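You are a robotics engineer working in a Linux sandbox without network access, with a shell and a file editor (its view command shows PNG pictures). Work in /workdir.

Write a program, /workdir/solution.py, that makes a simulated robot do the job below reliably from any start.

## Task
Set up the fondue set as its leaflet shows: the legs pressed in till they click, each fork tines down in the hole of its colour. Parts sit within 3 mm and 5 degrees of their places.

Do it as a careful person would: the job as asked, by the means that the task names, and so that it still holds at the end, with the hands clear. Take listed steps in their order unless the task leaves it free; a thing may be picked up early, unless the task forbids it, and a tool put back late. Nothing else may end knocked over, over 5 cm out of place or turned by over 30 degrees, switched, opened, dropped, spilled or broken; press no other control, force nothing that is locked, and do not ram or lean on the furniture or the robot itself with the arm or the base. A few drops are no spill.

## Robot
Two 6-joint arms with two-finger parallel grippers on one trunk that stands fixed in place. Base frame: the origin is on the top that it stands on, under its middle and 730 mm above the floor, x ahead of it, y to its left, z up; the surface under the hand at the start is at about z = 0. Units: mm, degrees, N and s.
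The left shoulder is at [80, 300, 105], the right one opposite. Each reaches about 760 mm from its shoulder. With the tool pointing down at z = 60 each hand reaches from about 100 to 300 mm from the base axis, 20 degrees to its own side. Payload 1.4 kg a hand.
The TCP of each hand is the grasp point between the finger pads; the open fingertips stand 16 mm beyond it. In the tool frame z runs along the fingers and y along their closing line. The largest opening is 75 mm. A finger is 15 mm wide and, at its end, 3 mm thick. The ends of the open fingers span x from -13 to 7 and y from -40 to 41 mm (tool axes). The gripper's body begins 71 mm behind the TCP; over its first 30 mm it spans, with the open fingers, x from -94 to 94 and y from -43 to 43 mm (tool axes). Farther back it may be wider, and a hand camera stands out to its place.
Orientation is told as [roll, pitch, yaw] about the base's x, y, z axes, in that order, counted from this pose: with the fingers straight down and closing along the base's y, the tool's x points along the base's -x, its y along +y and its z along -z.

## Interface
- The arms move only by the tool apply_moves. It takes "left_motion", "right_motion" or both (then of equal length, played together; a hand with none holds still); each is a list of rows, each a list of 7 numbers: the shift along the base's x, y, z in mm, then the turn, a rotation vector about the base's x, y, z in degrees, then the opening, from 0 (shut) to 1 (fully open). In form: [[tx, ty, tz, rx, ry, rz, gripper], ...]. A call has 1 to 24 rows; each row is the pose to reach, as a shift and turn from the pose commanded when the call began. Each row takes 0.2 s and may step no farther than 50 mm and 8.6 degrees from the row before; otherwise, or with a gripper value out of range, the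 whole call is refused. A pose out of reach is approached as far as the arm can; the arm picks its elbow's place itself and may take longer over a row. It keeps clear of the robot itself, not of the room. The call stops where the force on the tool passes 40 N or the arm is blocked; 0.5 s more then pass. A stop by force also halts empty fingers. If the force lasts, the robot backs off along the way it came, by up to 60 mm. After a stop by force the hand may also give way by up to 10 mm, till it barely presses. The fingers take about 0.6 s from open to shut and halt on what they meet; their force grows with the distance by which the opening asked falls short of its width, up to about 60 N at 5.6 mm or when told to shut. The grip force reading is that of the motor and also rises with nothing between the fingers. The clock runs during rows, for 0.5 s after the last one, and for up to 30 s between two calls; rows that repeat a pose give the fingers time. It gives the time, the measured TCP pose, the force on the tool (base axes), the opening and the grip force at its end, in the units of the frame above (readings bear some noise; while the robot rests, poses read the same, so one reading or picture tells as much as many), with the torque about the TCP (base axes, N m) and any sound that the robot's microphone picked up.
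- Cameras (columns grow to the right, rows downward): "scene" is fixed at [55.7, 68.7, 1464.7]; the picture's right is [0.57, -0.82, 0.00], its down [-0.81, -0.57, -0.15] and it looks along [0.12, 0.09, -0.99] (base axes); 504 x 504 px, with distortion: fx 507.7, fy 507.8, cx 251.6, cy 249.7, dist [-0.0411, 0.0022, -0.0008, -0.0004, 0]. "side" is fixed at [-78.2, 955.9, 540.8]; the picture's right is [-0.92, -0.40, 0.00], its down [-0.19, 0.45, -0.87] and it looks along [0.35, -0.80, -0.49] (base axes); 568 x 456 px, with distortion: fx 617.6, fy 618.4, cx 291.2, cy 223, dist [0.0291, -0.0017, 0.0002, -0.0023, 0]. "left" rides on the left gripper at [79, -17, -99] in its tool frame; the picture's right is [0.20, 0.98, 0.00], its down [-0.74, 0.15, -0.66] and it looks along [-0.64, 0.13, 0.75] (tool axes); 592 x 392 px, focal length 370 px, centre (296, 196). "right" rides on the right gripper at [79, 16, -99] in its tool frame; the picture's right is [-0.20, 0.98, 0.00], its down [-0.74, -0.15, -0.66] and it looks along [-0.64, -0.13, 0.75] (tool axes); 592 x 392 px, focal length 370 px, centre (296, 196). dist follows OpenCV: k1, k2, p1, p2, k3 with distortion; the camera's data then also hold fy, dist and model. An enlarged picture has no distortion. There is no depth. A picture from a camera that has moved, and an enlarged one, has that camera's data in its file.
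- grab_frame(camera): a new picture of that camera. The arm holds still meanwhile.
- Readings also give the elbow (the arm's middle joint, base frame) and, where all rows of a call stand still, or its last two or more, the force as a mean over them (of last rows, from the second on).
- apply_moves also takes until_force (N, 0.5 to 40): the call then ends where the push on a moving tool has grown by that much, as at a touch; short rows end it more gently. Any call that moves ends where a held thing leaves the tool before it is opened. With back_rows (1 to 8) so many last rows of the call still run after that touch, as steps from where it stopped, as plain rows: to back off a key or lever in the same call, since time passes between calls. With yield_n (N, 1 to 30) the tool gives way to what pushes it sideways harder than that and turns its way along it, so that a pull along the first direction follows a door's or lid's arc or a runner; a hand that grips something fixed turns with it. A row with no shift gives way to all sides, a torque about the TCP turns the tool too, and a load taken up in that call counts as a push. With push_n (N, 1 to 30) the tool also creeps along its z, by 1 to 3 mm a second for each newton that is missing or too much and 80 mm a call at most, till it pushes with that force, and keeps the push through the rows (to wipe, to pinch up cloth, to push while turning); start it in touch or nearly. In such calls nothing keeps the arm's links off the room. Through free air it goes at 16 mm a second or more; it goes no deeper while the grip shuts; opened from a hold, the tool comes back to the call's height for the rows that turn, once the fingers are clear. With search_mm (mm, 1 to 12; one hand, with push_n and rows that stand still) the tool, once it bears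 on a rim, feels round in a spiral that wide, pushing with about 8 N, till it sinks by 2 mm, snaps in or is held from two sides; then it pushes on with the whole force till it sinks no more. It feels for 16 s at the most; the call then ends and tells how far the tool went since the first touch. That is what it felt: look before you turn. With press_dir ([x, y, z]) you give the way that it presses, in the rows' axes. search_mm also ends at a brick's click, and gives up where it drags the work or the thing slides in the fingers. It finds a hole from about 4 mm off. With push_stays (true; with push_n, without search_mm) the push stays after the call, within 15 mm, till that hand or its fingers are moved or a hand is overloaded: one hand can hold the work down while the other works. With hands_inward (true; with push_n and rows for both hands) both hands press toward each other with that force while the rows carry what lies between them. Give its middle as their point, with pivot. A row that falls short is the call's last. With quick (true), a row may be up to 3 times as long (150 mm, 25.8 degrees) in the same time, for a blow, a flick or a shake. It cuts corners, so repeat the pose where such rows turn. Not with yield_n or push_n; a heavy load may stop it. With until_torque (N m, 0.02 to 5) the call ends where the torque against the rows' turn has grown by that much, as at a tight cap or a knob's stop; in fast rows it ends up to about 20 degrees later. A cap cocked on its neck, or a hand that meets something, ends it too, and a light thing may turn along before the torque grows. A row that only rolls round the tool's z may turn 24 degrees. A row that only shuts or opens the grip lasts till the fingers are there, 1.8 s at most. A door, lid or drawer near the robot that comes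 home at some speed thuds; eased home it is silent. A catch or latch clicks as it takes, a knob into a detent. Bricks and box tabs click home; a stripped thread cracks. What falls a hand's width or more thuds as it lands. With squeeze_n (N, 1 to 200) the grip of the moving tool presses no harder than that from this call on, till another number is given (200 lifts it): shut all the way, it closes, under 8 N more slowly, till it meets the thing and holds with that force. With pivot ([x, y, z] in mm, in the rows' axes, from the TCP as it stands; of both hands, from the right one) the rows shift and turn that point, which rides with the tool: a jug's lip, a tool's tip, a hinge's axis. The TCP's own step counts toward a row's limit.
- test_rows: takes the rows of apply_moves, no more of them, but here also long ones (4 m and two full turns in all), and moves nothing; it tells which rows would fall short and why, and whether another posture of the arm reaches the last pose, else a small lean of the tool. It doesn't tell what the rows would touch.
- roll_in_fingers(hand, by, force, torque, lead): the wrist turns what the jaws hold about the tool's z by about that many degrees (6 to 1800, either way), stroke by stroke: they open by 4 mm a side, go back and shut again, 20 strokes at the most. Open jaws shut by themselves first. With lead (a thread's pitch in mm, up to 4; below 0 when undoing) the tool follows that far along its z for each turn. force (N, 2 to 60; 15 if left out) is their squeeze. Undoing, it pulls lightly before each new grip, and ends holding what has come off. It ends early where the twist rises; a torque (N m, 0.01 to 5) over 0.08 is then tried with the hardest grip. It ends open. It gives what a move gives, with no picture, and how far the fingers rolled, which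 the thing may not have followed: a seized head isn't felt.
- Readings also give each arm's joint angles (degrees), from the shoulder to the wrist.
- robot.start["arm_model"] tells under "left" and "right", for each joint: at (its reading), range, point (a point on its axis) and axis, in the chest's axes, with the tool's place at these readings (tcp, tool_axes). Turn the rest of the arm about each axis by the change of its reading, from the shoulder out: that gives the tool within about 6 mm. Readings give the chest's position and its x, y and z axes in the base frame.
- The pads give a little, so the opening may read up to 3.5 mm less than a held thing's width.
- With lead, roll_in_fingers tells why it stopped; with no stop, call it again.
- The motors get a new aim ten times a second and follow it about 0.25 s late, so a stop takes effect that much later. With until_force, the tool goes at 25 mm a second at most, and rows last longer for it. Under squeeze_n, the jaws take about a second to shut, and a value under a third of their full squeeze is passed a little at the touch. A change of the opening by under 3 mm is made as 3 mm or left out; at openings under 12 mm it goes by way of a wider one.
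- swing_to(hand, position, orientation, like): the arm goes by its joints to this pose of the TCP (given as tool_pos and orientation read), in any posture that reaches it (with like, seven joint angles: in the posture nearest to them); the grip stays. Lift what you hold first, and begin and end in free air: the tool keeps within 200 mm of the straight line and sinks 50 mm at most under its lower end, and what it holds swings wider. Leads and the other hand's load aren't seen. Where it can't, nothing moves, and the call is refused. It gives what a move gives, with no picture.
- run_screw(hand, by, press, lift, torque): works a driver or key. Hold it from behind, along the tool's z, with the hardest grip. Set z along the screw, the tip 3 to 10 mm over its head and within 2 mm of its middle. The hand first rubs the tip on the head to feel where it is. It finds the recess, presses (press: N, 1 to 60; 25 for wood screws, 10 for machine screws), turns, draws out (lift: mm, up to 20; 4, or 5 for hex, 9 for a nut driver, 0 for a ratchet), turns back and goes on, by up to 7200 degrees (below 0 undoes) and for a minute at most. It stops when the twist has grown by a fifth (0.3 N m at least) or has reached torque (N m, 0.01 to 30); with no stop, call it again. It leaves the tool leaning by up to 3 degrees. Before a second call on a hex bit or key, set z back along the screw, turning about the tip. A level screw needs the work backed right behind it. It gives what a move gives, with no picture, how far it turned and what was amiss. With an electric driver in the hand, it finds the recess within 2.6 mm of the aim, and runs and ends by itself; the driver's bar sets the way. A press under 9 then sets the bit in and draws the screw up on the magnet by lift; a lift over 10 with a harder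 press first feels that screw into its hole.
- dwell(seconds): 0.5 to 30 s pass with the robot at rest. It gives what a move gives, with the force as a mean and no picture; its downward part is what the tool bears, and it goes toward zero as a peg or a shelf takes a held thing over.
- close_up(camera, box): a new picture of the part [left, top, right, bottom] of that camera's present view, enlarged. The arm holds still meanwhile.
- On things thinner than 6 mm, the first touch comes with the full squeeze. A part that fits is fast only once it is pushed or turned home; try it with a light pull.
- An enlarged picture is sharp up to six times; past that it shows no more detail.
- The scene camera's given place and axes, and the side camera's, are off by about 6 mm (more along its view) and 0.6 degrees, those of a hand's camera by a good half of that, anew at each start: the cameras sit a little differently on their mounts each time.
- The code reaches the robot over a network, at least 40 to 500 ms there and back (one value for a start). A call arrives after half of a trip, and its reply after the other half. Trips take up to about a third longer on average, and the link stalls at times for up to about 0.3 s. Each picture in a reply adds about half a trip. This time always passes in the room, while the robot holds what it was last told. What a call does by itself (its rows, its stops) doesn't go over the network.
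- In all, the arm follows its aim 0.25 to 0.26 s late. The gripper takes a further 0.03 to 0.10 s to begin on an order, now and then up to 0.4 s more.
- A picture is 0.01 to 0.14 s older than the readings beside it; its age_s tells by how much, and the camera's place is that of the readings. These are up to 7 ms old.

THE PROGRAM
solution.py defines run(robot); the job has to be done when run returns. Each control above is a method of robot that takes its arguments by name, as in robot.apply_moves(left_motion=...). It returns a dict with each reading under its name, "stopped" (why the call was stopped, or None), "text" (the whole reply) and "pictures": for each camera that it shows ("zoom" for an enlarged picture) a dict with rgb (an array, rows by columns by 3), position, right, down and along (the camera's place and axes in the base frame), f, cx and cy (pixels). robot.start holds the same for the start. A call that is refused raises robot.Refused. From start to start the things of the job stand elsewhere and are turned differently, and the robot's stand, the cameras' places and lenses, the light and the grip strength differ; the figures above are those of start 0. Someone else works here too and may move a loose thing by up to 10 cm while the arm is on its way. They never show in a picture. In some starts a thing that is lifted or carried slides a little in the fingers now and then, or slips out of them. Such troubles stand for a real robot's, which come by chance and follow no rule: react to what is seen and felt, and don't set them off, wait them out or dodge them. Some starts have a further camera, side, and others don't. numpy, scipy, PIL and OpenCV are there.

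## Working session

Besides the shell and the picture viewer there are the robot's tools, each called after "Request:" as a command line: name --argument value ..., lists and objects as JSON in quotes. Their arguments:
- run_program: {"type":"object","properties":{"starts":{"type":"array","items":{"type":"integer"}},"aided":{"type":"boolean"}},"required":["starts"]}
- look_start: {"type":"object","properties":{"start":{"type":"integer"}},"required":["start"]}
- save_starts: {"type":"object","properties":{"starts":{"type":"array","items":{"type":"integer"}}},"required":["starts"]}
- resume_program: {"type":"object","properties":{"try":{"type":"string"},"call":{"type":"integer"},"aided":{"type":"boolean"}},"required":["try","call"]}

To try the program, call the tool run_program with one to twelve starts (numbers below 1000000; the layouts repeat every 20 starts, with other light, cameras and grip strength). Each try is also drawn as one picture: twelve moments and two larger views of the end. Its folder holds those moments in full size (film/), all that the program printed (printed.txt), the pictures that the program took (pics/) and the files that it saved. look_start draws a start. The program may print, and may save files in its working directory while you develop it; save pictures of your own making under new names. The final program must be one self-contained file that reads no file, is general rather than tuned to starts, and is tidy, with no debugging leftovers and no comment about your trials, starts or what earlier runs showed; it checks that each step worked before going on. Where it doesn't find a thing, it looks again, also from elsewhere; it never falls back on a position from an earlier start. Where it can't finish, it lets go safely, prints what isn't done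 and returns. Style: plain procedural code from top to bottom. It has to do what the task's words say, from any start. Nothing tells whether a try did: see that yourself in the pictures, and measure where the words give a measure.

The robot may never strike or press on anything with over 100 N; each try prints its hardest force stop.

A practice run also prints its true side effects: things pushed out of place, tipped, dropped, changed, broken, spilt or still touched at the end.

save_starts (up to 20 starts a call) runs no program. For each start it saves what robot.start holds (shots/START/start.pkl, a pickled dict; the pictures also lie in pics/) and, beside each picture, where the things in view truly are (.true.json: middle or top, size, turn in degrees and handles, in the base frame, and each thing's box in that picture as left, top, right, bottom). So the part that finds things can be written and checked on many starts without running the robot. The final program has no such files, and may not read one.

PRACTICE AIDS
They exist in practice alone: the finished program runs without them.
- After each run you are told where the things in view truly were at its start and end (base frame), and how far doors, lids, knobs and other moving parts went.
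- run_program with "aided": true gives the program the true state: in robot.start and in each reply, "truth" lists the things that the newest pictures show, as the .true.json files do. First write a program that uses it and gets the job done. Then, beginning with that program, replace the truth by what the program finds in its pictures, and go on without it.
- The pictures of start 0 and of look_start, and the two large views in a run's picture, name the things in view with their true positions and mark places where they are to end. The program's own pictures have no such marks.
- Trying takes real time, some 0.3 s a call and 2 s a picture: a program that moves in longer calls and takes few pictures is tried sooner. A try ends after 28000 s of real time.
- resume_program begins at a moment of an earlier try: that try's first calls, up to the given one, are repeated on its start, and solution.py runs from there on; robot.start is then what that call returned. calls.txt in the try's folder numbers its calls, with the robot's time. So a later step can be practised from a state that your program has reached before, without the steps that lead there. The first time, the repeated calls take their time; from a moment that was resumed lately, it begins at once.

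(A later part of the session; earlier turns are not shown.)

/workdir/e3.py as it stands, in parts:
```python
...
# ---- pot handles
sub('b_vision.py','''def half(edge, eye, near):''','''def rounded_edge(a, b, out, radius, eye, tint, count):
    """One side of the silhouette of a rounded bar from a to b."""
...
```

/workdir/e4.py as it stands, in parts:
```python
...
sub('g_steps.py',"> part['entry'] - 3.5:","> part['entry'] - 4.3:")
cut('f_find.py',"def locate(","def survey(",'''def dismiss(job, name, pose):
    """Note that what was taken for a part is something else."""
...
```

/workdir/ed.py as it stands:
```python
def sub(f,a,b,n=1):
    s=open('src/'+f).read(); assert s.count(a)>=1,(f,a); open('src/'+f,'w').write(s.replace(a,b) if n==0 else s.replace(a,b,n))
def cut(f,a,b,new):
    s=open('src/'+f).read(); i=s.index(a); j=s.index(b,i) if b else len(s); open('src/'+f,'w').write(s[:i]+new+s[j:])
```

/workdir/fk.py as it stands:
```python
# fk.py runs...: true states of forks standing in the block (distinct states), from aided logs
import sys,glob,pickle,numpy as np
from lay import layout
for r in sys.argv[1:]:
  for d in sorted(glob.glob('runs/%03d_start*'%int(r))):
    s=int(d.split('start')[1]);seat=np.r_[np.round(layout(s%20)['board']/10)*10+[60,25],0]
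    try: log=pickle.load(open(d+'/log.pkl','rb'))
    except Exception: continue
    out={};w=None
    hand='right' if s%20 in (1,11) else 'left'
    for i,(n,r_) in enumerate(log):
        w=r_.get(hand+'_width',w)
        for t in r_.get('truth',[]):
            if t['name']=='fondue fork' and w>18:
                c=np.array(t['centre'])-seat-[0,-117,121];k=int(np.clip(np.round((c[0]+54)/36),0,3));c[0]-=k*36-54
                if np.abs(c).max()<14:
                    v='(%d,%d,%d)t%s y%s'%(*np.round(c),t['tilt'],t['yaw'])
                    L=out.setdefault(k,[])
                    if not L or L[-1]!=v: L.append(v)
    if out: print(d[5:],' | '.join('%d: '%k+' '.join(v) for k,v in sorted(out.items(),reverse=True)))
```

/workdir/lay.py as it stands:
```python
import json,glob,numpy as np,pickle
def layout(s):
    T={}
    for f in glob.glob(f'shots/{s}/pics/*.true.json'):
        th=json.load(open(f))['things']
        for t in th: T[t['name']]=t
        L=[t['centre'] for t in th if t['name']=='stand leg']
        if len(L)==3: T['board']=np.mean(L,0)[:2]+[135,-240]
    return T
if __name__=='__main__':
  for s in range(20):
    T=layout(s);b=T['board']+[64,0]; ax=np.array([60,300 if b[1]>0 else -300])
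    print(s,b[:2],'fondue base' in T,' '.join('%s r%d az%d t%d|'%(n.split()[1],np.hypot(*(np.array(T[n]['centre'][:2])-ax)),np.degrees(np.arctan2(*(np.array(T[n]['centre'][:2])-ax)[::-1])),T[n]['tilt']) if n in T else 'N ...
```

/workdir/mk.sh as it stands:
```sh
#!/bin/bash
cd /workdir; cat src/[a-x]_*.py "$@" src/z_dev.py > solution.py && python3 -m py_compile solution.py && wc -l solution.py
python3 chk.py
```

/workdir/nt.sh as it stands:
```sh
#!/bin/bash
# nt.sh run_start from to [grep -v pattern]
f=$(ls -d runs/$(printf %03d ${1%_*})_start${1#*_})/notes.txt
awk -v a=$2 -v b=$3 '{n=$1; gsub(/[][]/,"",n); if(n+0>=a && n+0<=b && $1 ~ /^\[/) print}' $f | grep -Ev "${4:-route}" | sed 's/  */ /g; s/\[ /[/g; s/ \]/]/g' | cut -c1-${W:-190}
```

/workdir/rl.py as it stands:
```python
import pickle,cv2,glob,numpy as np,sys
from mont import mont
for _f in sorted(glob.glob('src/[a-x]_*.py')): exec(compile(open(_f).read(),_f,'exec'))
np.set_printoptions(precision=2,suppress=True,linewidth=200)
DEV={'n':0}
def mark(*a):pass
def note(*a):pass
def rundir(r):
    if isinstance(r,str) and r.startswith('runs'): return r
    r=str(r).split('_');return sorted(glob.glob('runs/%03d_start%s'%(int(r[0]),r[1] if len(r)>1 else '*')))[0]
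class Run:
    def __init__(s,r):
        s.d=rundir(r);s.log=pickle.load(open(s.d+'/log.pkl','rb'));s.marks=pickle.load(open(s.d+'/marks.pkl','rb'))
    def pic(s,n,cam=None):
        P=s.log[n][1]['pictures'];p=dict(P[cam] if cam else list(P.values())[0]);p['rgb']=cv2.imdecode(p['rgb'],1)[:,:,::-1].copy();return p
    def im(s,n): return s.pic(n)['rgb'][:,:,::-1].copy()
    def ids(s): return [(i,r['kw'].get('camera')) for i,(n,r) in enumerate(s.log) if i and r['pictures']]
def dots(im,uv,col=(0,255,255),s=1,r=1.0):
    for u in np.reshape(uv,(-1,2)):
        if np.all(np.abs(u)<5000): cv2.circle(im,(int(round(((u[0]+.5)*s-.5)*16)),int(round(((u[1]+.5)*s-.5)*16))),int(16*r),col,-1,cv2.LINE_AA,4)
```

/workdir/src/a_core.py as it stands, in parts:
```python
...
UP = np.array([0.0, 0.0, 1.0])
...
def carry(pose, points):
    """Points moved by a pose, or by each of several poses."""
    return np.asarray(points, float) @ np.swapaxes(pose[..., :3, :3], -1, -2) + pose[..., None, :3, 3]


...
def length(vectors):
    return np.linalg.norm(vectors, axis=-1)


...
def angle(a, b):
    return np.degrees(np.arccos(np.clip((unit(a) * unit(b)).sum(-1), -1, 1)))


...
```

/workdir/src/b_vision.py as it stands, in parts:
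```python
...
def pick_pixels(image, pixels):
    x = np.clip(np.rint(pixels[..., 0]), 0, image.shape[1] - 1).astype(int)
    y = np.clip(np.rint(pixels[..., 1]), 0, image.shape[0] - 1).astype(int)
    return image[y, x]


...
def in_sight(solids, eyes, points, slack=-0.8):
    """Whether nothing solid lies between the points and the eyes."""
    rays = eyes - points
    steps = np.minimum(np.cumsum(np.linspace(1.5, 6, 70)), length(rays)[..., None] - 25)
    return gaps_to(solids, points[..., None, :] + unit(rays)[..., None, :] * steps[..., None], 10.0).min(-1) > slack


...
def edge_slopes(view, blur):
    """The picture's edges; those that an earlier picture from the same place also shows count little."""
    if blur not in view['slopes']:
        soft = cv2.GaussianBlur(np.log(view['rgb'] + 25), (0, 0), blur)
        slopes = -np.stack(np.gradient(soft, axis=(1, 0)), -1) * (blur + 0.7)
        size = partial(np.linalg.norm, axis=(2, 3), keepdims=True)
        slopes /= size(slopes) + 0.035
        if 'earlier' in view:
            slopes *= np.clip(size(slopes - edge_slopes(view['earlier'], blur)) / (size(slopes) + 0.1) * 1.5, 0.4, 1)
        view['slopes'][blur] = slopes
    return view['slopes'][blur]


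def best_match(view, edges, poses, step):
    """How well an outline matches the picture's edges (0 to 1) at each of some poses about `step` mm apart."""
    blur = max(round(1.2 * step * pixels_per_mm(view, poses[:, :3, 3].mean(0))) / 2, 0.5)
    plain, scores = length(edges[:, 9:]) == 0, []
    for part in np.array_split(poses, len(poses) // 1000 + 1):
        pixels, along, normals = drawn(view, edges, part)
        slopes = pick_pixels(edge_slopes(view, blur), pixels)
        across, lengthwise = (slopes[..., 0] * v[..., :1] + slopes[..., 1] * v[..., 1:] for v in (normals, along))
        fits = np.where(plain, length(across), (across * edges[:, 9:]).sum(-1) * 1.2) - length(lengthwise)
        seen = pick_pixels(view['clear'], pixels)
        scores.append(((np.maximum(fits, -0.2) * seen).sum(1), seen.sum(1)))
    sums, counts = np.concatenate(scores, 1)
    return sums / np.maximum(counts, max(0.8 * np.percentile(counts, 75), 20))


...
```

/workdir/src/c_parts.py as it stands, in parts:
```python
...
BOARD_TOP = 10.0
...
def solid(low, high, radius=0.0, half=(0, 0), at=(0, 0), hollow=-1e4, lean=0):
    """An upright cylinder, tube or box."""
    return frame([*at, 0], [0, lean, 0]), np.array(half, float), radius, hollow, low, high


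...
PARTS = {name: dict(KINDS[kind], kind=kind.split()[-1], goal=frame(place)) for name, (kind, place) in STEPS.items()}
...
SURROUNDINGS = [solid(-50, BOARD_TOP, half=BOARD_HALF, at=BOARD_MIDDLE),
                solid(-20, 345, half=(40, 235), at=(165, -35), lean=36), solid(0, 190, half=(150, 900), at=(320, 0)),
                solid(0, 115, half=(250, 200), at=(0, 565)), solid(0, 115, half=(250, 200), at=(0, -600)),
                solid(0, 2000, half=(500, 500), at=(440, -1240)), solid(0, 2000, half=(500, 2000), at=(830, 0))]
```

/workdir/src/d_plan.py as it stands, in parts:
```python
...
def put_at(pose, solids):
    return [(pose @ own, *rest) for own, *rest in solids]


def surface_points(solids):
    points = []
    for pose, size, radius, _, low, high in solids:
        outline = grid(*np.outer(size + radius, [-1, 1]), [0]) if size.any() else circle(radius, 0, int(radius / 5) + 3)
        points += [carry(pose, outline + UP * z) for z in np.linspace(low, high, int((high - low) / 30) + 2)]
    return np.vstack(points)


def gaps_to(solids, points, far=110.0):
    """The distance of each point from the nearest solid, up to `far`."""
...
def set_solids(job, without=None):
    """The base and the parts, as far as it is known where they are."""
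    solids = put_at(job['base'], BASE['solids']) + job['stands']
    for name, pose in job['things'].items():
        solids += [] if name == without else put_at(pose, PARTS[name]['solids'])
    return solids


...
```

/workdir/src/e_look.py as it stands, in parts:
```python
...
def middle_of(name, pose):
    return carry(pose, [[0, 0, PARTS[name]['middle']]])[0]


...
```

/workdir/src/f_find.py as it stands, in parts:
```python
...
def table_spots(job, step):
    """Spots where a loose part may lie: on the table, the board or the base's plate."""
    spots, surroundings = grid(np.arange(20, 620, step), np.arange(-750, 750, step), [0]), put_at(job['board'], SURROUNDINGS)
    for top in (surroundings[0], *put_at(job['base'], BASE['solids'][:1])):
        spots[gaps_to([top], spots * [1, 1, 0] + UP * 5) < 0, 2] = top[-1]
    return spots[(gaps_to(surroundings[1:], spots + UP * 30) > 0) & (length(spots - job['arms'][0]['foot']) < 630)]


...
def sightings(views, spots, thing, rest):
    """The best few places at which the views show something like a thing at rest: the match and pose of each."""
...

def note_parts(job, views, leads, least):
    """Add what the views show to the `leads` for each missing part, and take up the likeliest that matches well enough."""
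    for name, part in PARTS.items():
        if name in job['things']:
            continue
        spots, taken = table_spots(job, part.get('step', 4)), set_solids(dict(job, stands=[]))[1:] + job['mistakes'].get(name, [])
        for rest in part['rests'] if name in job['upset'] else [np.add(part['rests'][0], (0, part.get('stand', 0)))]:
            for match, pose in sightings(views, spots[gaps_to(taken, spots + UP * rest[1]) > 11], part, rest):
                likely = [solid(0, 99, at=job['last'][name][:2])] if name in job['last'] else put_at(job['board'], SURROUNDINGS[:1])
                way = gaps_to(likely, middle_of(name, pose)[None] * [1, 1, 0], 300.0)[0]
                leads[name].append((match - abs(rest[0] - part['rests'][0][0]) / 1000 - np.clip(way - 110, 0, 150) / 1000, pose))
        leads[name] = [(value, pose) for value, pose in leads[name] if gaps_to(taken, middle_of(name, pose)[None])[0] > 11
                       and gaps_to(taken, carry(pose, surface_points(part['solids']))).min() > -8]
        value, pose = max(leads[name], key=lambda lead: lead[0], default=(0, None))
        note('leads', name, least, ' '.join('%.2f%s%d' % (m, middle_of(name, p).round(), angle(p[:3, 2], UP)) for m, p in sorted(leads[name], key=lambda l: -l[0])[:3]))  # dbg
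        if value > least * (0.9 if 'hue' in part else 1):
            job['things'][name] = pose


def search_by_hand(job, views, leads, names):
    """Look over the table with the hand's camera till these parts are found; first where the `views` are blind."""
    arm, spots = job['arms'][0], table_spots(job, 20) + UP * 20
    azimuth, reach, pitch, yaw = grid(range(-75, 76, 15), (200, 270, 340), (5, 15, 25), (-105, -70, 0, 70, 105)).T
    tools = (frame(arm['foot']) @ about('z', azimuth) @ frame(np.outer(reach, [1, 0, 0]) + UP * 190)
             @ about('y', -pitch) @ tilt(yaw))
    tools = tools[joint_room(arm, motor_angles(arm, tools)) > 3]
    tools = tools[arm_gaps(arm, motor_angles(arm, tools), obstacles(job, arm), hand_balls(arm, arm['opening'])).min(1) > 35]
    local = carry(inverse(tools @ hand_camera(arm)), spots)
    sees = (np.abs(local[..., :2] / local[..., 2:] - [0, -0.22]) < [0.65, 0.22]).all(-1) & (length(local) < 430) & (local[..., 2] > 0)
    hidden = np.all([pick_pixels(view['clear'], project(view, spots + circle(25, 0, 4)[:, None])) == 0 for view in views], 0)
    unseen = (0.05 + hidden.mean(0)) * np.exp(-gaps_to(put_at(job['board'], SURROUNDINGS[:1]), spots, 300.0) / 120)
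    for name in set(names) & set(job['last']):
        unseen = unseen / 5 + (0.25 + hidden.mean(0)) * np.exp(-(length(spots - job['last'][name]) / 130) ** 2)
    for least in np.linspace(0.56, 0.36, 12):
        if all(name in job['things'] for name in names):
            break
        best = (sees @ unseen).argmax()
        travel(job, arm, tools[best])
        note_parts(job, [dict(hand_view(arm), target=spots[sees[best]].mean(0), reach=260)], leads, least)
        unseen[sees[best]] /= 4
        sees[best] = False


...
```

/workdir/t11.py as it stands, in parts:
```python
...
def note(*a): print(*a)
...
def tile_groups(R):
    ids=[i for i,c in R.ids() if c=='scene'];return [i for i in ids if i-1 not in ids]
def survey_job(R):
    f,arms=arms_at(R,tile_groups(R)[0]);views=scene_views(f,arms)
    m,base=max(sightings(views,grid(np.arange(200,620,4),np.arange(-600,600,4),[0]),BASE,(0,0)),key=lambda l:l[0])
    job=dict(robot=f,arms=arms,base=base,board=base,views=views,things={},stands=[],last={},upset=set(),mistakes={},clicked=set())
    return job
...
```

```bash
cd /workdir && python3 - <<'E'
from ed import *
cut('f_find.py',"def note_parts(","def search_by_hand",'''def note_parts(job, views, leads, least):
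    """Add what the views show to the `leads` for each missing part, and take up the likeliest that matches well enough."""
    eye = views[0]['pose'][:3, 3]
    for name, part in PARTS.items():
        if name in job['things']:
            continue
        known, upset = set_solids(dict(job, stands=[]))[1:], name in job['upset']
        spots, taken = table_spots(job, part.get('step', 4)), known + job['mistakes'].get(name, [])
        spots = spots if upset else spots[spots[:, 2] <= BOARD_TOP]
        likely = [solid(0, 99, at=job['last'][name][:2])] if name in job['last'] else put_at(job['board'], SURROUNDINGS[:1])
        for rest in part['rests'] if upset else [np.add(part['rests'][0], (0, part.get('stand', 0)))]:
            for match, pose in sightings(views, spots[gaps_to(taken, spots + UP * rest[1]) > 11], part, rest):
                middle = middle_of(name, pose)[None]
                doubt = abs(rest[0] - part['rests'][0][0]) + np.clip(gaps_to(likely, middle * [1, 1, 0], 300.0)[0] - 110, 0, 150)
                if in_sight(known, eye, middle, 3)[0]:
                    leads[name].append((match - doubt / 1000, pose))
        leads[name] = [(value, pose) for value, pose in leads[name] if gaps_to(taken, middle_of(name, pose)[None])[0] > 11
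                       and gaps_to(taken, carry(pose, surface_points(part['solids']))).min() > -8]
        value, pose = max(leads[name], key=lambda lead: lead[0], default=(0, None))
        note('leads', name, least, ' '.join('%.2f%s%d' % (m, middle_of(name, p).round(), angle(p[:3, 2], UP)) for m, p in sorted(leads[name], key=lambda l: -l[0])[:3]))  # dbg
        if value > least * (0.9 if 'hue' in part else 1):
            job['things'][name] = pose


''')
E
./mk.sh
cat > t21.py <<'E'
# offline: the survey's scene search in many runs, against the truth
from t11 import *
from lay import layout
import time
rl.note=lambda *a:0
for d in sys.argv[1:]:
    R=Run(d);job=survey_job(R);g=tile_groups(R)[0];out=[]
    job['arms'].sort(key=lambda arm: length(arm['foot'] - job['base'][:3, 3]))
    seat=np.round(layout(int(d.split('_')[1])%20)['board']/10)*10+[60,25]
    leads={n:[] for n in PARTS};t0=time.time()
    note_parts(job,job['views'],leads,0.58)
    for n,p in PARTS.items():
        tr=[t['centre'] for k,r in R.log[:g+11] for t in r.get('truth',[]) if t['name'].split()[-1]==p['kind']]
        if n not in job['things']: out.append(n.split()[0][:3]+'?');continue
        if not tr: out.append(n[:3]+'-notruth');continue
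        c=np.array(tr)[:,:2]+(job['base'][:2,3]-seat);pose=job['things'][n]
        e=length(carry(pose,[[0,0,89 if 'fork' in n else p['middle']]])[0,:2]-c).min()
        if e>7: out.append('%s!%d(%.2f)'%(n[:5],e,max(v for v,_ in leads[n])))
    print(d,' '.join(out),'%ds'%(time.time()-t0),flush=True)
E
(python3 t21.py 19_73 19_74 19_75 19_76 18_57 18_61 18_63 18_67 17_5 17_21 16_0 > /tmp/o1 &  python3 t21.py 19_78 19_79 19_80 19_86 18_68 18_69 18_70 18_72 17_42 17_44 17_51 > /tmp/o2; wait); cat /tmp/o1 /tmp/o2
```

```text
1644 solution.py
unused: []
Still running in the background as job /tmp/bash_jobs.1000/81fb3329dad6 (pid 8093).
```

```bash
cat /tmp/o1 /tmp/o2
```

```text
19_73 leg? leg? leg? 39s
19_74 gre? 46s
19_75 cup? tin? leg? leg? leg? gre? 45s
19_76  45s
18_57  47s
18_61 tin? lid? 47s
18_63 lid? 44s
18_67 gre? 48s
17_5 tin? lid? leg? yel? 46s
17_21 tin? 43s
16_0  41s
19_78  46s
19_79  52s
19_80 leg? 42s
19_86  44s
18_68 tin? 47s
18_69  45s
18_70 cup? tin? lid? leg? leg? leg? yel? 40s
18_72 cup? lid? leg? leg? leg? 46s
17_42 tin? 47s
17_44  40s
17_51  46s
```

Request:
run_program --starts '[81,82,83,84,85,87,88,89,90,91,92,97]' --aided true

```text
start 81: the program ran to its end; ended at 1396 s after 635 calls; force stops 0; side effects: none; picture: runs/020_start81/film.png
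truly, at the start (base frame, mm): burner cup middle [293.0, -94.0, 24.0], turned 178.0 degrees; fuel tin middle [148.0, -270.0, 15.0], turned -175.0 degrees; burner lid middle [157.0, -349.0, 15.0], turned -95.0 degrees; pot ring middle [475.0, -405.0, 16.0], turned -90.0 degrees; fondue pot middle [400.0, 86.0, 41.0], turned 17.0 degrees; fondue fork middle [311.0, -419.0, 27.0], turned -90.0 degrees; fondue fork middle [311.0, -335.0, 27.0], turned -90.0 degrees; fondue fork middle [311.0, -461.0, 27.0], turned -90.0 degrees; fondue fork middle [311.0, -377.0, 27.0], turned -90.0 degrees; stand leg middle [235.0, 130.0, 60.0], turned -90.0 degrees; stand leg middle [235.0, 80.0, 60.0], turned -90.0 degrees; stand leg middle [235.0, 30.0, 60.0], turned -90.0 degrees; red napkin middle [365.0, 348.0, 17.0], its own corners [[344.0, 452.0, 1.0], [272.0, 335.0, 5.0], [356.0, 204.0, 26.0], [467.0, 404.0, 1.0]], 35% lying open; fondue base middle [434.0, -160.0, 45.0], turned -90.0 degrees; grey work board middle [370.0, -160.0, 16.0], turned -90.0 degrees; fondue set leaflet middle [649.0, -201.0, 133.0], turned -90.0 degrees
truly, at the end (base frame, mm): burner cup middle [429.0, -134.0, 42.0], turned 164.0 degrees; fuel tin middle [429.0, -134.0, 47.0], turned -41.0 degrees; burner lid middle [430.0, -135.0, 64.0], turned -85.0 degrees; pot ring middle [431.0, -134.0, 116.0], turned -21.0 degrees; fondue pot middle [430.0, -133.0, 146.0], turned 90.0 degrees; fondue fork middle [487.0, -252.0, 121.0], turned 87.0 degrees; fondue fork middle [451.0, -253.0, 121.0], turned 89.0 degrees; fondue fork middle [415.0, -253.0, 121.0], turned 86.0 degrees; fondue fork middle [374.0, -252.0, 121.0], turned 90.0 degrees; stand leg middle [401.0, -185.0, 76.0], turned -147.0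 degrees; stand leg middle [488.0, -135.0, 76.0], turned -129.0 degrees; stand leg middle [401.0, -85.0, 76.0], turned -124.0 degrees; red napkin middle [365.0, 348.0, 17.0], its own corners [[344.0, 452.0, 1.0], [272.0, 335.0, 5.0], [356.0, 204.0, 26.0], [467.0, 404.0, 1.0]], 35% lying open; grey work board middle [370.0, -160.0, 16.0], turned -90.0 degrees; fondue base middle [434.0, -160.0, 45.0], turned -90.0 degrees; teal t-shirt middle [388.0, -611.0, 32.0], its own corners (two of the hem, then the upper outer ends) [[309.0, -615.0, 1.0], [381.0, -607.0, 1.0], [437.0, -709.0, 1.0], [333.0, -534.0, 1.0]], the middle of its top edge [472.0, -633.0, 5.0], 20% lying open
ok cup 70 256.1; ok tin 107 327.8; lid: the lid slipped out of the fingers
ok lid 163 443.3; ok leg 1 197 513.0; ok leg 2 225 563.7; ok leg 3 248 608.0; ok ring 285 684.9; pot: the fingers don't get round the pot
pot: the arm was stopped on its way
ok pot 334 799.1; ok red fork 411 939.3; ok yellow fork 494 1107.0; ok green fork 572 1256.5; ok blue fork 634 1381.5; The fondue set is set up.

start 82: the simulator could not run this start; take another

start 83: the simulator could not run this start; take another

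start 84: the program ran to its end; ended at 1450 s after 622 calls; force stops 0; side effects: none; picture: runs/020_start84/film.png
truly, at the start (base frame, mm): burner cup middle [213.0, 187.0, 24.0], turned 11.0 degrees; fuel tin middle [92.0, 120.0, 15.0], turned -127.0 degrees; burner lid middle [244.0, 304.0, 25.0], turned 79.0 degrees; pot ring middle [425.0, 45.0, 16.0], turned -90.0 degrees; fondue pot middle [306.0, 531.0, 41.0], turned 58.0 degrees; fondue fork middle [261.0, 31.0, 27.0], turned -90.0 degrees; fondue fork middle [261.0, 115.0, 27.0], turned -90.0 degrees; fondue fork middle [261.0, -11.0, 27.0], turned -90.0 degrees; fondue fork middle [261.0, 73.0, 27.0], turned -90.0 degrees; stand leg middle [185.0, 580.0, 60.0], turned -90.0 degrees; stand leg middle [185.0, 530.0, 60.0], turned -90.0 degrees; stand leg middle [185.0, 480.0, 60.0], turned -90.0 degrees; fondue base middle [384.0, 290.0, 45.0], turned -90.0 degrees; grey work board middle [320.0, 290.0, 16.0], turned -90.0 degrees; teal t-shirt middle [338.0, -161.0, 32.0], its own corners (two of the hem, then the upper outer ends) [[259.0, -165.0, 1.0], [331.0, -157.0, 1.0], [387.0, -259.0, 1.0], [283.0, -84.0, 1.0]], the middle of its top edge [422.0, -183.0, 5.0], 20% lying open; fondue set leaflet middle [595.0, 290.0, 133.0], turned -90.0 degrees
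truly, at the end (base frame, mm): burner cup middle [380.0, 315.0, 42.0], turned 42.0 degrees; fuel tin middle [381.0, 315.0, 47.0], turned -55.0 degrees; burner lid middle [380.0, 315.0, 64.0], turned 75.0 degrees; pot ring middle [379.0, 315.0, 116.0], turned -51.0 degrees; fondue pot middle [381.0, 316.0, 146.0], turned 91.0 degrees; fondue fork middle [437.0, 199.0, 121.0], turned 90.0 degrees; fondue fork middle [400.0, 199.0, 121.0], turned 88.0 degrees; fondue fork middle [365.0, 199.0, 121.0], turned 93.0 degrees; fondue fork middle [328.0, 197.0, 121.0], turned 93.0 degrees; stand leg middle [351.0, 265.0, 76.0], turned -158.0 degrees; stand leg middle [351.0, 365.0, 76.0], turned -141.0 degrees; stand leg middle [438.0, 315.0, 76.0], turned -138.0 degrees; grey work board middle [320.0, 290.0, 16.0], turned -90.0 degrees; fondue base middle [384.0, 290.0, 45.0], turned -90.0 degrees; teal t-shirt middle [338.0, -161.0, 32.0], its own corners (two of the hem, then the upper outer ends) [[259.0, -165.0, 1.0], [331.0, -157.0, 1.0], [387.0, -259.0, 1.0], [283.0, -84.0, 1.0]], the middle of its top edge [422.0, -183.0, 5.0], 20% lying open; fondue set leaflet middle [595.0, 290.0, 133.0], turned -90.0 degrees
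ok cup 75 248.3; ok tin 103 309.8; ok lid 130 366.1; ok leg 1 154 414.9; ok leg 2 178 462.3; ok leg 3 201 508.8; ok ring 236 593.1; ok pot 304 753.8; ok red fork 386 916.0; ok yellow fork 468 1101.7; ok green fork 545 1265.7; ok blue fork 621 1428.6; The fondue set is set up.

start 85: the program ran to its end; ended at 1415 s after 607 calls; force stops 0; side effects: none; picture: runs/020_start85/film.png
truly, at the start (base frame, mm): burner cup middle [257.0, 393.0, 24.0], turned -171.0 degrees; fuel tin middle [220.0, 295.0, 25.0], turned -90.0 degrees; burner lid middle [169.0, 215.0, 25.0], turned -122.0 degrees; pot ring middle [425.0, 45.0, 16.0], turned -90.0 degrees; fondue pot middle [365.0, 515.0, 41.0], turned 0.0 degrees; fondue fork middle [261.0, 31.0, 27.0], turned -90.0 degrees; fondue fork middle [261.0, 115.0, 27.0], turned -90.0 degrees; fondue fork middle [261.0, -11.0, 27.0], turned -90.0 degrees; fondue fork middle [261.0, 73.0, 27.0], turned -90.0 degrees; stand leg middle [185.0, 580.0, 60.0], turned -90.0 degrees; stand leg middle [185.0, 530.0, 60.0], turned -90.0 degrees; stand leg middle [185.0, 480.0, 60.0], turned -90.0 degrees; fondue base middle [384.0, 290.0, 45.0], turned -90.0 degrees; grey work board middle [320.0, 290.0, 16.0], turned -90.0 degrees; teal t-shirt middle [338.0, -161.0, 32.0], its own corners (two of the hem, then the upper outer ends) [[259.0, -165.0, 1.0], [331.0, -157.0, 1.0], [387.0, -259.0, 1.0], [283.0, -84.0, 1.0]], the middle of its top edge [422.0, -183.0, 5.0], 20% lying open; fondue set leaflet middle [598.0, 290.0, 133.0], turned -90.0 degrees
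truly, at the end (base frame, mm): burner cup middle [380.0, 315.0, 42.0], turned 167.0 degrees; fuel tin middle [379.0, 315.0, 47.0], turned -88.0 degrees; burner lid middle [380.0, 315.0, 64.0], turned -104.0 degrees; pot ring middle [380.0, 314.0, 116.0], turned -51.0 degrees; fondue pot middle [380.0, 315.0, 146.0], turned -89.0 degrees; fondue fork middle [437.0, 199.0, 121.0], turned 90.0 degrees; fondue fork middle [400.0, 199.0, 121.0], turned 90.0 degrees; fondue fork middle [365.0, 199.0, 121.0], turned 85.0 degrees; fondue fork middle [328.0, 199.0, 121.0], turned 90.0 degrees; stand leg middle [438.0, 315.0, 76.0], turned -151.0 degrees; stand leg middle [351.0, 365.0, 76.0], turned -138.0 degrees; stand leg middle [351.0, 265.0, 76.0], turned -157.0 degrees; grey work board middle [320.0, 290.0, 16.0], turned -90.0 degrees; fondue base middle [384.0, 290.0, 45.0], turned -90.0 degrees; teal t-shirt middle [338.0, -161.0, 32.0], its own corners (two of the hem, then the upper outer ends) [[259.0, -165.0, 1.0], [331.0, -157.0, 1.0], [387.0, -259.0, 1.0], [283.0, -84.0, 1.0]], the middle of its top edge [422.0, -183.0, 5.0], 20% lying open; fondue set leaflet middle [598.0, 290.0, 133.0], turned -90.0 degrees
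ok cup 69 228.8; ok tin 98 291.6; ok lid 125 351.1; ok leg 1 151 409.5; ok leg 2 176 460.8; ok leg 3 202 512.9; ok ring 229 568.3; ok pot 265 659.0; ok red fork 352 835.7; ok yellow fork 438 1027.6; ok green fork 520 1209.0; ok blue fork 606 1392.2; The fondue set is set up.

start 87: the simulator could not run this start; take another

start 88: the program ran to its end; ended at 1295 s after 602 calls; force stops 0; side effects: none; picture: runs/020_start88/film.png
truly, at the start (base frame, mm): burner cup middle [170.0, 76.0, 14.0], turned -19.0 degrees; fuel tin middle [164.0, 156.0, 15.0], turned -108.0 degrees; burner lid middle [280.0, 160.0, 25.0], turned -155.0 degrees; pot ring middle [475.0, -5.0, 16.0], turned -90.0 degrees; fondue pot middle [395.0, 501.0, 41.0], turned 151.0 degrees; fondue fork middle [311.0, -19.0, 27.0], turned -90.0 degrees; fondue fork middle [311.0, 65.0, 27.0], turned -90.0 degrees; fondue fork middle [311.0, -61.0, 27.0], turned -90.0 degrees; fondue fork middle [311.0, 23.0, 27.0], turned -90.0 degrees; stand leg middle [235.0, 530.0, 60.0], turned -90.0 degrees; stand leg middle [235.0, 480.0, 60.0], turned -90.0 degrees; stand leg middle [235.0, 430.0, 60.0], turned -90.0 degrees; fondue base middle [434.0, 240.0, 45.0], turned -90.0 degrees; grey work board middle [370.0, 240.0, 16.0], turned -90.0 degrees; teal t-shirt middle [388.0, -211.0, 32.0], its own corners (two of the hem, then the upper outer ends) [[309.0, -215.0, 1.0], [381.0, -207.0, 1.0], [437.0, -309.0, 1.0], [333.0, -134.0, 1.0]], the middle of its top edge [472.0, -233.0, 5.0], 20% lying open; fondue set leaflet middle [645.0, 240.0, 133.0], turned -90.0 degrees
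truly, at the end (base frame, mm): burner cup middle [429.0, 264.0, 42.0], turned 33.0 degrees; fuel tin middle [430.0, 264.0, 47.0], turned -68.0 degrees; burner lid middle [430.0, 264.0, 64.0], turned -130.0 degrees; pot ring middle [429.0, 264.0, 116.0], turned -58.0 degrees; fondue pot middle [431.0, 264.0, 146.0], turned 90.0 degrees; fondue fork middle [487.0, 148.0, 121.0], turned 94.0 degrees; fondue fork middle [450.0, 148.0, 121.0], turned 90.0 degrees; fondue fork middle [414.0, 149.0, 121.0], turned 91.0 degrees; fondue fork middle [378.0, 147.0, 121.0], turned 92.0 degrees; stand leg middle [401.0, 215.0, 76.0], turned -154.0 degrees; stand leg middle [401.0, 315.0, 76.0], turned -143.0 degrees; stand leg middle [488.0, 265.0, 76.0], turned -124.0 degrees; grey work board middle [370.0, 240.0, 16.0], turned -90.0 degrees; teal t-shirt middle [388.0, -211.0, 32.0], its own corners (two of the hem, then the upper outer ends) [[309.0, -215.0, 1.0], [381.0, -207.0, 1.0], [437.0, -309.0, 1.0], [333.0, -134.0, 1.0]], the middle of its top edge [472.0, -233.0, 5.0], 20% lying open; fondue base middle [434.0, 240.0, 45.0], turned -90.0 degrees; fondue set leaflet middle [645.0, 240.0, 133.0], turned -90.0 degrees
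ok cup 74 235.4; ok tin 102 292.8; ok lid 129 346.5; ok leg 1 153 391.7; ok leg 2 177 437.1; ok leg 3 201 482.9; ok ring 228 532.7; ok pot 262 611.1; ok red fork 349 775.4; ok yellow fork 429 943.5; ok green fork 520 1124.3; ok blue fork 601 1280.0; The fondue set is set up.

start 89: the simulator could not run this start; take another

start 90: the program ran to its end; ended at 1198 s after 578 calls; force stops 0; side effects: none; picture: runs/020_start90/film.png
truly, at the start (base frame, mm): burner cup middle [125.0, 181.0, 14.0], turned 30.0 degrees; fuel tin middle [233.0, 321.0, 25.0], turned -175.0 degrees; burner lid middle [216.0, 187.0, 25.0], turned -23.0 degrees; pot ring middle [425.0, 45.0, 16.0], turned -90.0 degrees; fondue pot middle [395.0, 545.0, 41.0], turned 167.0 degrees; fondue fork middle [261.0, 31.0, 27.0], turned -90.0 degrees; fondue fork middle [261.0, 115.0, 27.0], turned -90.0 degrees; fondue fork middle [261.0, -11.0, 27.0], turned -90.0 degrees; fondue fork middle [261.0, 73.0, 27.0], turned -90.0 degrees; stand leg middle [185.0, 580.0, 60.0], turned -90.0 degrees; stand leg middle [185.0, 530.0, 60.0], turned -90.0 degrees; stand leg middle [185.0, 480.0, 60.0], turned -90.0 degrees; fondue base middle [384.0, 290.0, 45.0], turned -90.0 degrees; grey work board middle [320.0, 290.0, 16.0], turned -90.0 degrees; teal t-shirt middle [338.0, -161.0, 32.0], its own corners (two of the hem, then the upper outer ends) [[259.0, -165.0, 1.0], [331.0, -157.0, 1.0], [387.0, -259.0, 1.0], [283.0, -84.0, 1.0]], the middle of its top edge [422.0, -183.0, 5.0], 20% lying open; fondue set leaflet middle [598.0, 275.0, 133.0], turned -90.0 degrees
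truly, at the end (base frame, mm): burner cup middle [380.0, 315.0, 42.0], turned 69.0 degrees; fuel tin middle [380.0, 314.0, 47.0], turned -178.0 degrees; burner lid middle [380.0, 314.0, 64.0], turned 15.0 degrees; pot ring middle [380.0, 314.0, 116.0], turned -51.0 degrees; fondue pot middle [380.0, 314.0, 146.0], turned 91.0 degrees; fondue fork middle [438.0, 199.0, 121.0], turned 90.0 degrees; fondue fork middle [401.0, 199.0, 121.0], turned 88.0 degrees; fondue fork middle [364.0, 199.0, 121.0], turned 89.0 degrees; fondue fork middle [328.0, 198.0, 121.0], turned 89.0 degrees; stand leg middle [351.0, 265.0, 76.0], turned -162.0 degrees; stand leg middle [351.0, 365.0, 76.0], turned -145.0 degrees; stand leg middle [438.0, 315.0, 76.0], turned -143.0 degrees; grey work board middle [320.0, 290.0, 16.0], turned -90.0 degrees; fondue base middle [384.0, 290.0, 45.0], turned -90.0 degrees; teal t-shirt middle [338.0, -161.0, 32.0], its own corners (two of the hem, then the upper outer ends) [[259.0, -165.0, 1.0], [331.0, -157.0, 1.0], [387.0, -259.0, 1.0], [283.0, -84.0, 1.0]], the middle of its top edge [422.0, -183.0, 5.0], 20% lying open; fondue set leaflet middle [598.0, 275.0, 133.0], turned -90.0 degrees
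ok cup 84 275.5; ok tin 112 323.4; ok lid 141 374.2; ok leg 1 165 418.0; ok leg 2 189 460.2; ok leg 3 213 501.6; ok ring 240 551.2; ok pot 275 626.2; ok red fork 322 713.2; ok yellow fork 406 864.4; ok green fork 490 1026.6; ok blue fork 577 1183.8; The fondue set is set up.

start 91: the program ran to its end; ended at 1511 s after 660 calls; force stops 0; side effects: none; picture: runs/020_start91/film.png
truly, at the start (base frame, mm): burner cup middle [296.0, -36.0, 24.0], turned -169.0 degrees; fuel tin middle [157.0, -262.0, 15.0], turned -141.0 degrees; burner lid middle [300.0, -129.0, 25.0], turned 101.0 degrees; pot ring middle [514.0, -444.0, 16.0], turned 85.0 degrees; fondue pot middle [346.0, 127.0, 41.0], turned -9.0 degrees; fondue fork middle [311.0, -419.0, 27.0], turned -90.0 degrees; fondue fork middle [311.0, -335.0, 27.0], turned -90.0 degrees; fondue fork middle [311.0, -461.0, 27.0], turned -90.0 degrees; fondue fork middle [311.0, -377.0, 27.0], turned -90.0 degrees; stand leg middle [235.0, 130.0, 60.0], turned -90.0 degrees; stand leg middle [235.0, 80.0, 60.0], turned -90.0 degrees; stand leg middle [235.0, 30.0, 60.0], turned -90.0 degrees; red napkin middle [365.0, 348.0, 17.0], its own corners [[344.0, 452.0, 1.0], [272.0, 335.0, 5.0], [356.0, 204.0, 26.0], [467.0, 404.0, 1.0]], 35% lying open; fondue base middle [434.0, -160.0, 45.0], turned -90.0 degrees; grey work board middle [370.0, -160.0, 16.0], turned -90.0 degrees; lid middle [665.0, 260.0, 167.0], turned -90.0 degrees
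truly, at the end (base frame, mm): burner cup middle [429.0, -135.0, 42.0], turned 141.0 degrees; fuel tin middle [431.0, -135.0, 47.0], turned -179.0 degrees; burner lid middle [431.0, -135.0, 64.0], turned 90.0 degrees; pot ring middle [429.0, -136.0, 116.0], turned 123.0 degrees; fondue pot middle [430.0, -135.0, 146.0], turned -90.0 degrees; fondue fork middle [487.0, -251.0, 121.0], turned 91.0 degrees; fondue fork middle [450.0, -253.0, 121.0], turned 90.0 degrees; fondue fork middle [414.0, -252.0, 121.0], turned 91.0 degrees; fondue fork middle [378.0, -252.0, 121.0], turned 90.0 degrees; stand leg middle [401.0, -85.0, 76.0], turned -124.0 degrees; stand leg middle [401.0, -185.0, 76.0], turned -136.0 degrees; stand leg middle [488.0, -135.0, 76.0], turned -137.0 degrees; red napkin middle [365.0, 348.0, 17.0], its own corners [[344.0, 452.0, 1.0], [272.0, 335.0, 5.0], [356.0, 204.0, 26.0], [467.0, 404.0, 1.0]], 35% lying open; grey work board middle [370.0, -160.0, 16.0], turned -90.0 degrees; fondue base middle [434.0, -160.0, 45.0], turned -90.0 degrees; teal t-shirt middle [388.0, -611.0, 32.0], its own corners (two of the hem, then the upper outer ends) [[309.0, -615.0, 1.0], [381.0, -607.0, 1.0], [437.0, -709.0, 1.0], [333.0, -534.0, 1.0]], the middle of its top edge [472.0, -633.0, 5.0], 20% lying open
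cup: the cup is no longer where it was
ok cup 97 328.9; ok tin 128 392.2; ok lid 155 448.7; ok leg 1 183 501.2; ok leg 2 208 550.7; ok leg 3 233 601.3; ok ring 266 677.4; ok pot 301 756.3; red fork: the fingers don't get round the red fork
red fork: the fingers don't get round the red fork
ok red fork 413 986.9; ok yellow fork 495 1162.2; ok green fork 568 1309.8; ok blue fork 659 1495.1; The fondue set is set up.

start 92: the simulator could not run this start; take another

start 97: the program did not end by itself; ended at 13 s after 12 calls; force stops 0; side effects: none; picture: runs/020_start97/film.png
truly, at the start (base frame, mm): burner cup middle [271.0, 248.0, 24.0], turned 93.0 degrees; fuel tin middle [190.0, 148.0, 20.0], turned -95.0 degrees; burner lid middle [153.0, 61.0, 15.0], turned 152.0 degrees; pot ring middle [475.0, -5.0, 16.0], turned -90.0 degrees; fondue pot middle [410.0, 503.0, 41.0], turned -2.0 degrees; fondue fork middle [311.0, -19.0, 27.0], turned -90.0 degrees; fondue fork middle [311.0, 65.0, 27.0], turned -90.0 degrees; fondue fork middle [311.0, -61.0, 27.0], turned -90.0 degrees; fondue fork middle [311.0, 23.0, 27.0], turned -90.0 degrees; stand leg middle [235.0, 530.0, 60.0], turned -90.0 degrees; stand leg middle [235.0, 480.0, 60.0], turned -90.0 degrees; stand leg middle [235.0, 430.0, 60.0], turned -90.0 degrees; teal t-shirt middle [388.0, -211.0, 32.0], its own corners (two of the hem, then the upper outer ends) [[309.0, -215.0, 1.0], [381.0, -207.0, 1.0], [437.0, -309.0, 1.0], [333.0, -134.0, 1.0]], the middle of its top edge [472.0, -233.0, 5.0], 20% lying open; fondue base middle [434.0, 240.0, 45.0], turned -90.0 degrees; grey work board middle [370.0, 240.0, 16.0], turned -90.0 degrees; fondue set leaflet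 middle [645.0, 240.0, 133.0], turned -90.0 degrees
truly, at the end (base frame, mm): burner cup middle [271.0, 248.0, 24.0], turned 93.0 degrees; fuel tin middle [190.0, 148.0, 20.0], turned -95.0 degrees; burner lid middle [153.0, 61.0, 15.0], turned 152.0 degrees; pot ring middle [475.0, -5.0, 16.0], turned -90.0 degrees; fondue pot middle [410.0, 503.0, 41.0], turned -2.0 degrees; fondue fork middle [311.0, -19.0, 27.0], turned -90.0 degrees; fondue fork middle [311.0, 65.0, 27.0], turned -90.0 degrees; fondue fork middle [311.0, -61.0, 27.0], turned -90.0 degrees; fondue fork middle [311.0, 23.0, 27.0], turned -90.0 degrees; stand leg middle [235.0, 530.0, 60.0], turned -90.0 degrees; stand leg middle [235.0, 480.0, 60.0], turned -90.0 degrees; stand leg middle [235.0, 430.0, 60.0], turned -90.0 degrees
```

```bash
cd /workdir; ls runs | grep ^020; ls -la runs/020_start97 runs/020_start82 2>&1 | head -30; cat runs/020_start97/printed.txt | tail -5; tail -4 runs/020_start97/calls.txt | cut -c1-200; free -m; nproc; cat /sys/fs/cgroup/memory.max /sys/fs/cgroup/memory.events /sys/fs/cgroup/memory.peak 2>/dev/null; df -h /workdir /tmp | cat; du -sh runs
```

```text
020_start81
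020_start82
020_start83
020_start84
020_start85
020_start87
020_start88
020_start89
020_start90
020_start91
020_start92
020_start97
runs/020_start82:
total 100
drwxr-xr-x  4 agent agent  4096 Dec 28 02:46 .
drwxr-xr-x 76 agent agent  4096 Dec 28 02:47 ..
drwxr-xr-x  2 agent agent  4096 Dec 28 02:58 .link
drwxr-xr-x  2 agent agent  4096 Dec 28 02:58 pics
-rw-r--r--  1 agent agent     0 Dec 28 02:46 printed.txt
-rw-r--r--  1 agent agent 83414 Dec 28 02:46 solution.py

runs/020_start97:
total 836
drwxr-xr-x  4 agent agent   4096 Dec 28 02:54 .
drwxr-xr-x 76 agent agent   4096 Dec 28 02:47 ..
-rw-r--r--  1 agent agent    224 Jan  1  1970 calls.txt
drwxr-xr-x  2 agent agent   4096 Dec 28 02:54 film
-rw-r--r--  1 agent agent 747895 Jan  1  1970 film.png
drwxr-xr-x  2 agent agent   4096 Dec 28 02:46 pics
-rw-r--r--  1 agent agent      0 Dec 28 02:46 printed.txt
-rw-r--r--  1 agent agent  83414 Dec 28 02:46 solution.py
9 12.5 s close_up
10 12.8 s close_up
11 13.0 s close_up
12 13.2 s close_up
               total        used        free      shared  buff/cache   available
Mem:            3984         366        2990          13         870        3617
Swap:              0           0           0
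2
Filesystem      Size  Used Avail Use% Mounted on
/dev/vda        252G  9.8G   72G  12% /
/dev/vda        252G  9.8G   72G  12% /
8.1G	runs
```

```bash
cd /workdir && dmesg 2>/dev/null | grep -i -E "oom|killed" | tail -5; ls runs/020_start82/.link runs/020_start82/pics | head; for s in 82 83 87 89 92; do ls runs/020_start$s/pics | wc -l; done; cat > /tmp/m.py <<'E'
import resource,time,sys
sys.path.insert(0,'/workdir')
from t11 import *
rl.note=lambda *a:0
rss=lambda:resource.getrusage(0).ru_maxrss//1024
print('imports',rss())
R=Run('19_73');R.log=R.log[:40];R.marks=None;print('log',rss());t=time.time()
job=survey_job(R);print('base',rss(),time.time()-t)
job['arms'].sort(key=lambda arm: length(arm['foot'] - job['base'][:3, 3]))
note_parts(job,job['views'],{n:[] for n in PARTS},0.58);print('parts',rss(),time.time()-t)
print([list(v['slopes']) for v in job['views']],job['views'][0]['rgb'].shape,[s.dtype for s in job['views'][0]['slopes'].values()])
E
python3 /tmp/m.py; ls -la runs/019_start73/*.pkl
```

```text
runs/020_start82/.link:
answer0
answer1
answer10
answer11
answer12
answer13
answer14
answer15
answer16
34
32
40
34
32
imports 92
log 171
base 336 8.5082848072052
parts 405 31.21847176551819
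[[2.5, 1.0, 0.5], [2.5, 1.5, 1.0, 0.5], [2.5, 3.0, 1.0, 0.5, 1.5], [2.5, 1.0, 0.5, 1.5], [2.5, 1.0, 0.5], [2.5, 3.0, 1.0, 0.5], [3.0], [3.0, 1.0, 0.5, 1.5], [2.5, 1.0, 0.5, 1.5], [2.5, 1.0, 0.5, 1.5]] (504, 504, 3) [dtype('float32'), dtype('float32'), dtype('float32')]
-rw-r--r-- 1 agent agent 68961779 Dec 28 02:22 runs/019_start73/log.pkl
-rw-r--r-- 1 agent agent  1578110 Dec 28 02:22 runs/019_start73/marks.pkl
```

```bash
cd /workdir && rm -rf runs/020_start{82,83,87,89,92,97}; python3 - <<'E'
from ed import *
sub('b_vision.py',"view['slopes'][blur] = slopes\n","view['slopes'][blur] = np.int8(np.rint(slopes * 127))\n")
sub('b_vision.py',"size(slopes - edge_slopes(view['earlier'], blur))","size(slopes - edge_slopes(view['earlier'], blur) / np.float32(127))")
sub('b_vision.py',"slopes = pick_pixels(edge_slopes(view, blur), pixels)\n","slopes = pick_pixels(edge_slopes(view, blur), pixels) / 127\n")
sub('b_vision.py','''"""The picture's edges; those''','''"""The picture's edges, from -127 to 127; those''')
E
python3 /tmp/m.py | head -4; grep -h viewpoints runs/020*/notes.txt | awk '{print $4}' | sort -n | tail -3; W=170 ./nt.sh 20_90 296 322 "route|viewpoints|play|base "; python3 fk.py 20 | grep -A0 start90 | cut -c1-200
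```

```text
imports 92
log 171
base 247 9.650713682174683
parts 257 46.98474097251892
752
771
775
[297] part red fork 2 0.79 0.72 [1.94 -0.69 -0.17 -0.17 0.11 0.47] [412.18 181.37 90.01]
[298] bring 52 [0.59 -1.26 50.92 -0.38 0.02 0.26]
[299] bring 52 [-0.53 0.35 50.69 0.23 0.19 0.16]
[301] bring 42 [-1.13 0.43 42.3 0.2 0.07 0.25]
[302] bring 12 [-1.14 0.25 12.27 0.21 -0.03 0.25]
[303] bring 6 [0.33 1.62 6.18 0.23 -0.29 -0.23]
[304] bring 6 [-0.7 1.31 5.43 0.13 0.23 -0.24]
[305] bring 6 [-1.23 0.48 5.4 0.21 0.17 0.08]
[306] bring 6 [-1.5 0.58 6.3 0.21 0.18 0.18]
[307] bring 6 [-1.5 -0.55 6.79 0.04 0.1 0.15]
[308] bring -1.50 [-0.19 0.46 -0.18 0.12 0.12 -0.04]
[315] pushed 23.00 [21.42 -0.77 -0.34]
[317] part red fork 1 0.63 0.62 [1.39 0.22 -1.39 -0.04 -5.02 0.81] [413.5 180.45 30.54]
[317] stays? 2.02 [0.62 -0.17]
[322] part red fork 2 0.69 0.71 [6. 0.69 -1.57 0.14 2.12 0.] [413.23 181.7 30.53]
[322] evidence red fork [0.55 0.8] [58, 58]
[322] in place? red fork [2.63 0.91 -1.5] [-0.12 -2.12 0.]
020_start90 3: (4,1,0)t2 y90.0 | 2: (-8,1,-1)t7 y90.0 (2,1,0)t0 y88.0 (3,1,0)t0 y88.0 | 1: (-8,1,-1)t7 y90.0 (2,1,0)t0 y89.0 | 0: (-8,1,-1)t7 y90.0
```

```bash
cd /workdir && for s in 81 91; do for n in $(grep "FAILED \(pot\|red\)" runs/020_start$s/notes.txt | sed 's/\[\([0-9]*\)\].*/\1/'); do W=230 ./nt.sh 20_$s $((n-4)) $((n)) "route|viewpoints"; echo; done; done
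```

```text
[292] play right 1 707.00 at [377.97 53.91 133.13] lag [8.63 10.84 3.07] F [3.9, 3.6, 0.3] w 25.60 0.00 
[293] part pot 1 0.88 0.81 [0.52 -3.06 -0.38 0.01 -0.01 -0.05] [398.77 88.05 12.11]
[294] play right 7 710.50 at [360.85 28.25 99.64] lag [-9.47 -11.29 -1.92] F [4.3, 5.7, 2.9] w 25.60 0.10 
[295] part pot 1 0.66 0.50 [-0.4 0.44 1.15 0.07 -0.05 0.01] [398.41 88.56 13.26]
[296] play right 6 713.90 at [361.78 29.21 83.59] lag [-8.12 -10.82 16.38] F [-5.0, -4.0, 26.0] w 25.20 0.00 
[296] FAILED pot the fingers don't get round the pot

[326] play right 4 785.20 at [466.58 -169.96 171.06] lag [-0.91 -0.12 2.75] F [7.0, 0.4, 6.2] w 6.80 55.60 
[326] bring -4 [0.65 -0.59 -1.09 -0.51 0.09 -0.22]
[328] play right 2 787.20 at [466.37 -168.81 170.53] lag [-1.11 0.98 2.25] F [-3.5, -0.3, -1.0] w 28.00 0.10 
[329] play right 6 789.30 at [473.74 -166.9 212.74] lag [6.16 2.65 3.07] F [-6.7, -0.3, -4.8] w 28.00 0.10 
[330] play right 12 791.40 at [400.9 -191.7 255.55] lag [49.17 4.77 20.21] F [3.3, 1.4, 2.5] w 28.00 0.00 right hand out of reach, approached as far as the arm can: row 4 (row 4: joint 4 at its end (1 is at the shoulder); short by
[330] FAILED pot the arm was stopped on its way

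[307] play right 9 778.40 at [236.16 -424.98 89.95] lag [-0.92 1.71 -0.84] F [-0.6, -3.5, 1.9] w 28.00 0.00 
[308] part red fork 1 0.72 0.44 [0.77 1.58 -0.27 0. -0. 0.07] [388.08 -429.07 19.04]
[309] play right 6 782.00 at [238.1 -423.77 60.71] lag [0.42 1.36 0.35] F [-2.5, -1.0, -0.9] w 28.00 0.00 
[310] part red fork 1 0.71 0.50 [-0.88 -0.09 0.13 -0. -0. 0.03] [387.2 -429.08 19.17]
[311] play right 6 785.00 at [240.25 -425.19 35.16] lag [3.48 0.34 4.67] F [-8.7, -0.5, 9.1] w 28.00 0.10 
[311] FAILED red fork the fingers don't get round the red fork

[318] play right 9 807.80 at [238.26 -425.01 88.15] lag [-0.52 1.07 -0.78] F [0.6, -1.3, 1.2] w 28.00 0.00 
[319] part red fork 1 0.74 0.74 [-0.47 0.68 0.09 0. -0.01 0.09] [388.63 -426.65 23.52]
[320] play right 6 810.70 at [237.75 -425.07 59.79] lag [-0.54 0.36 0.97] F [-1.9, -1.7, 1.0] w 28.00 0.10 
[321] part red fork 1 0.74 0.70 [0.11 0.67 0.37 -0. -0.01 0.08] [388.74 -425.79 23.9]
[322] play right 6 813.50 at [242.32 -427.11 33.92] lag [3.96 -1.93 4.71] F [-6.8, 1.1, 9.1] w 28.00 0.10 
[322] FAILED red fork the fingers don't get round the red fork
```

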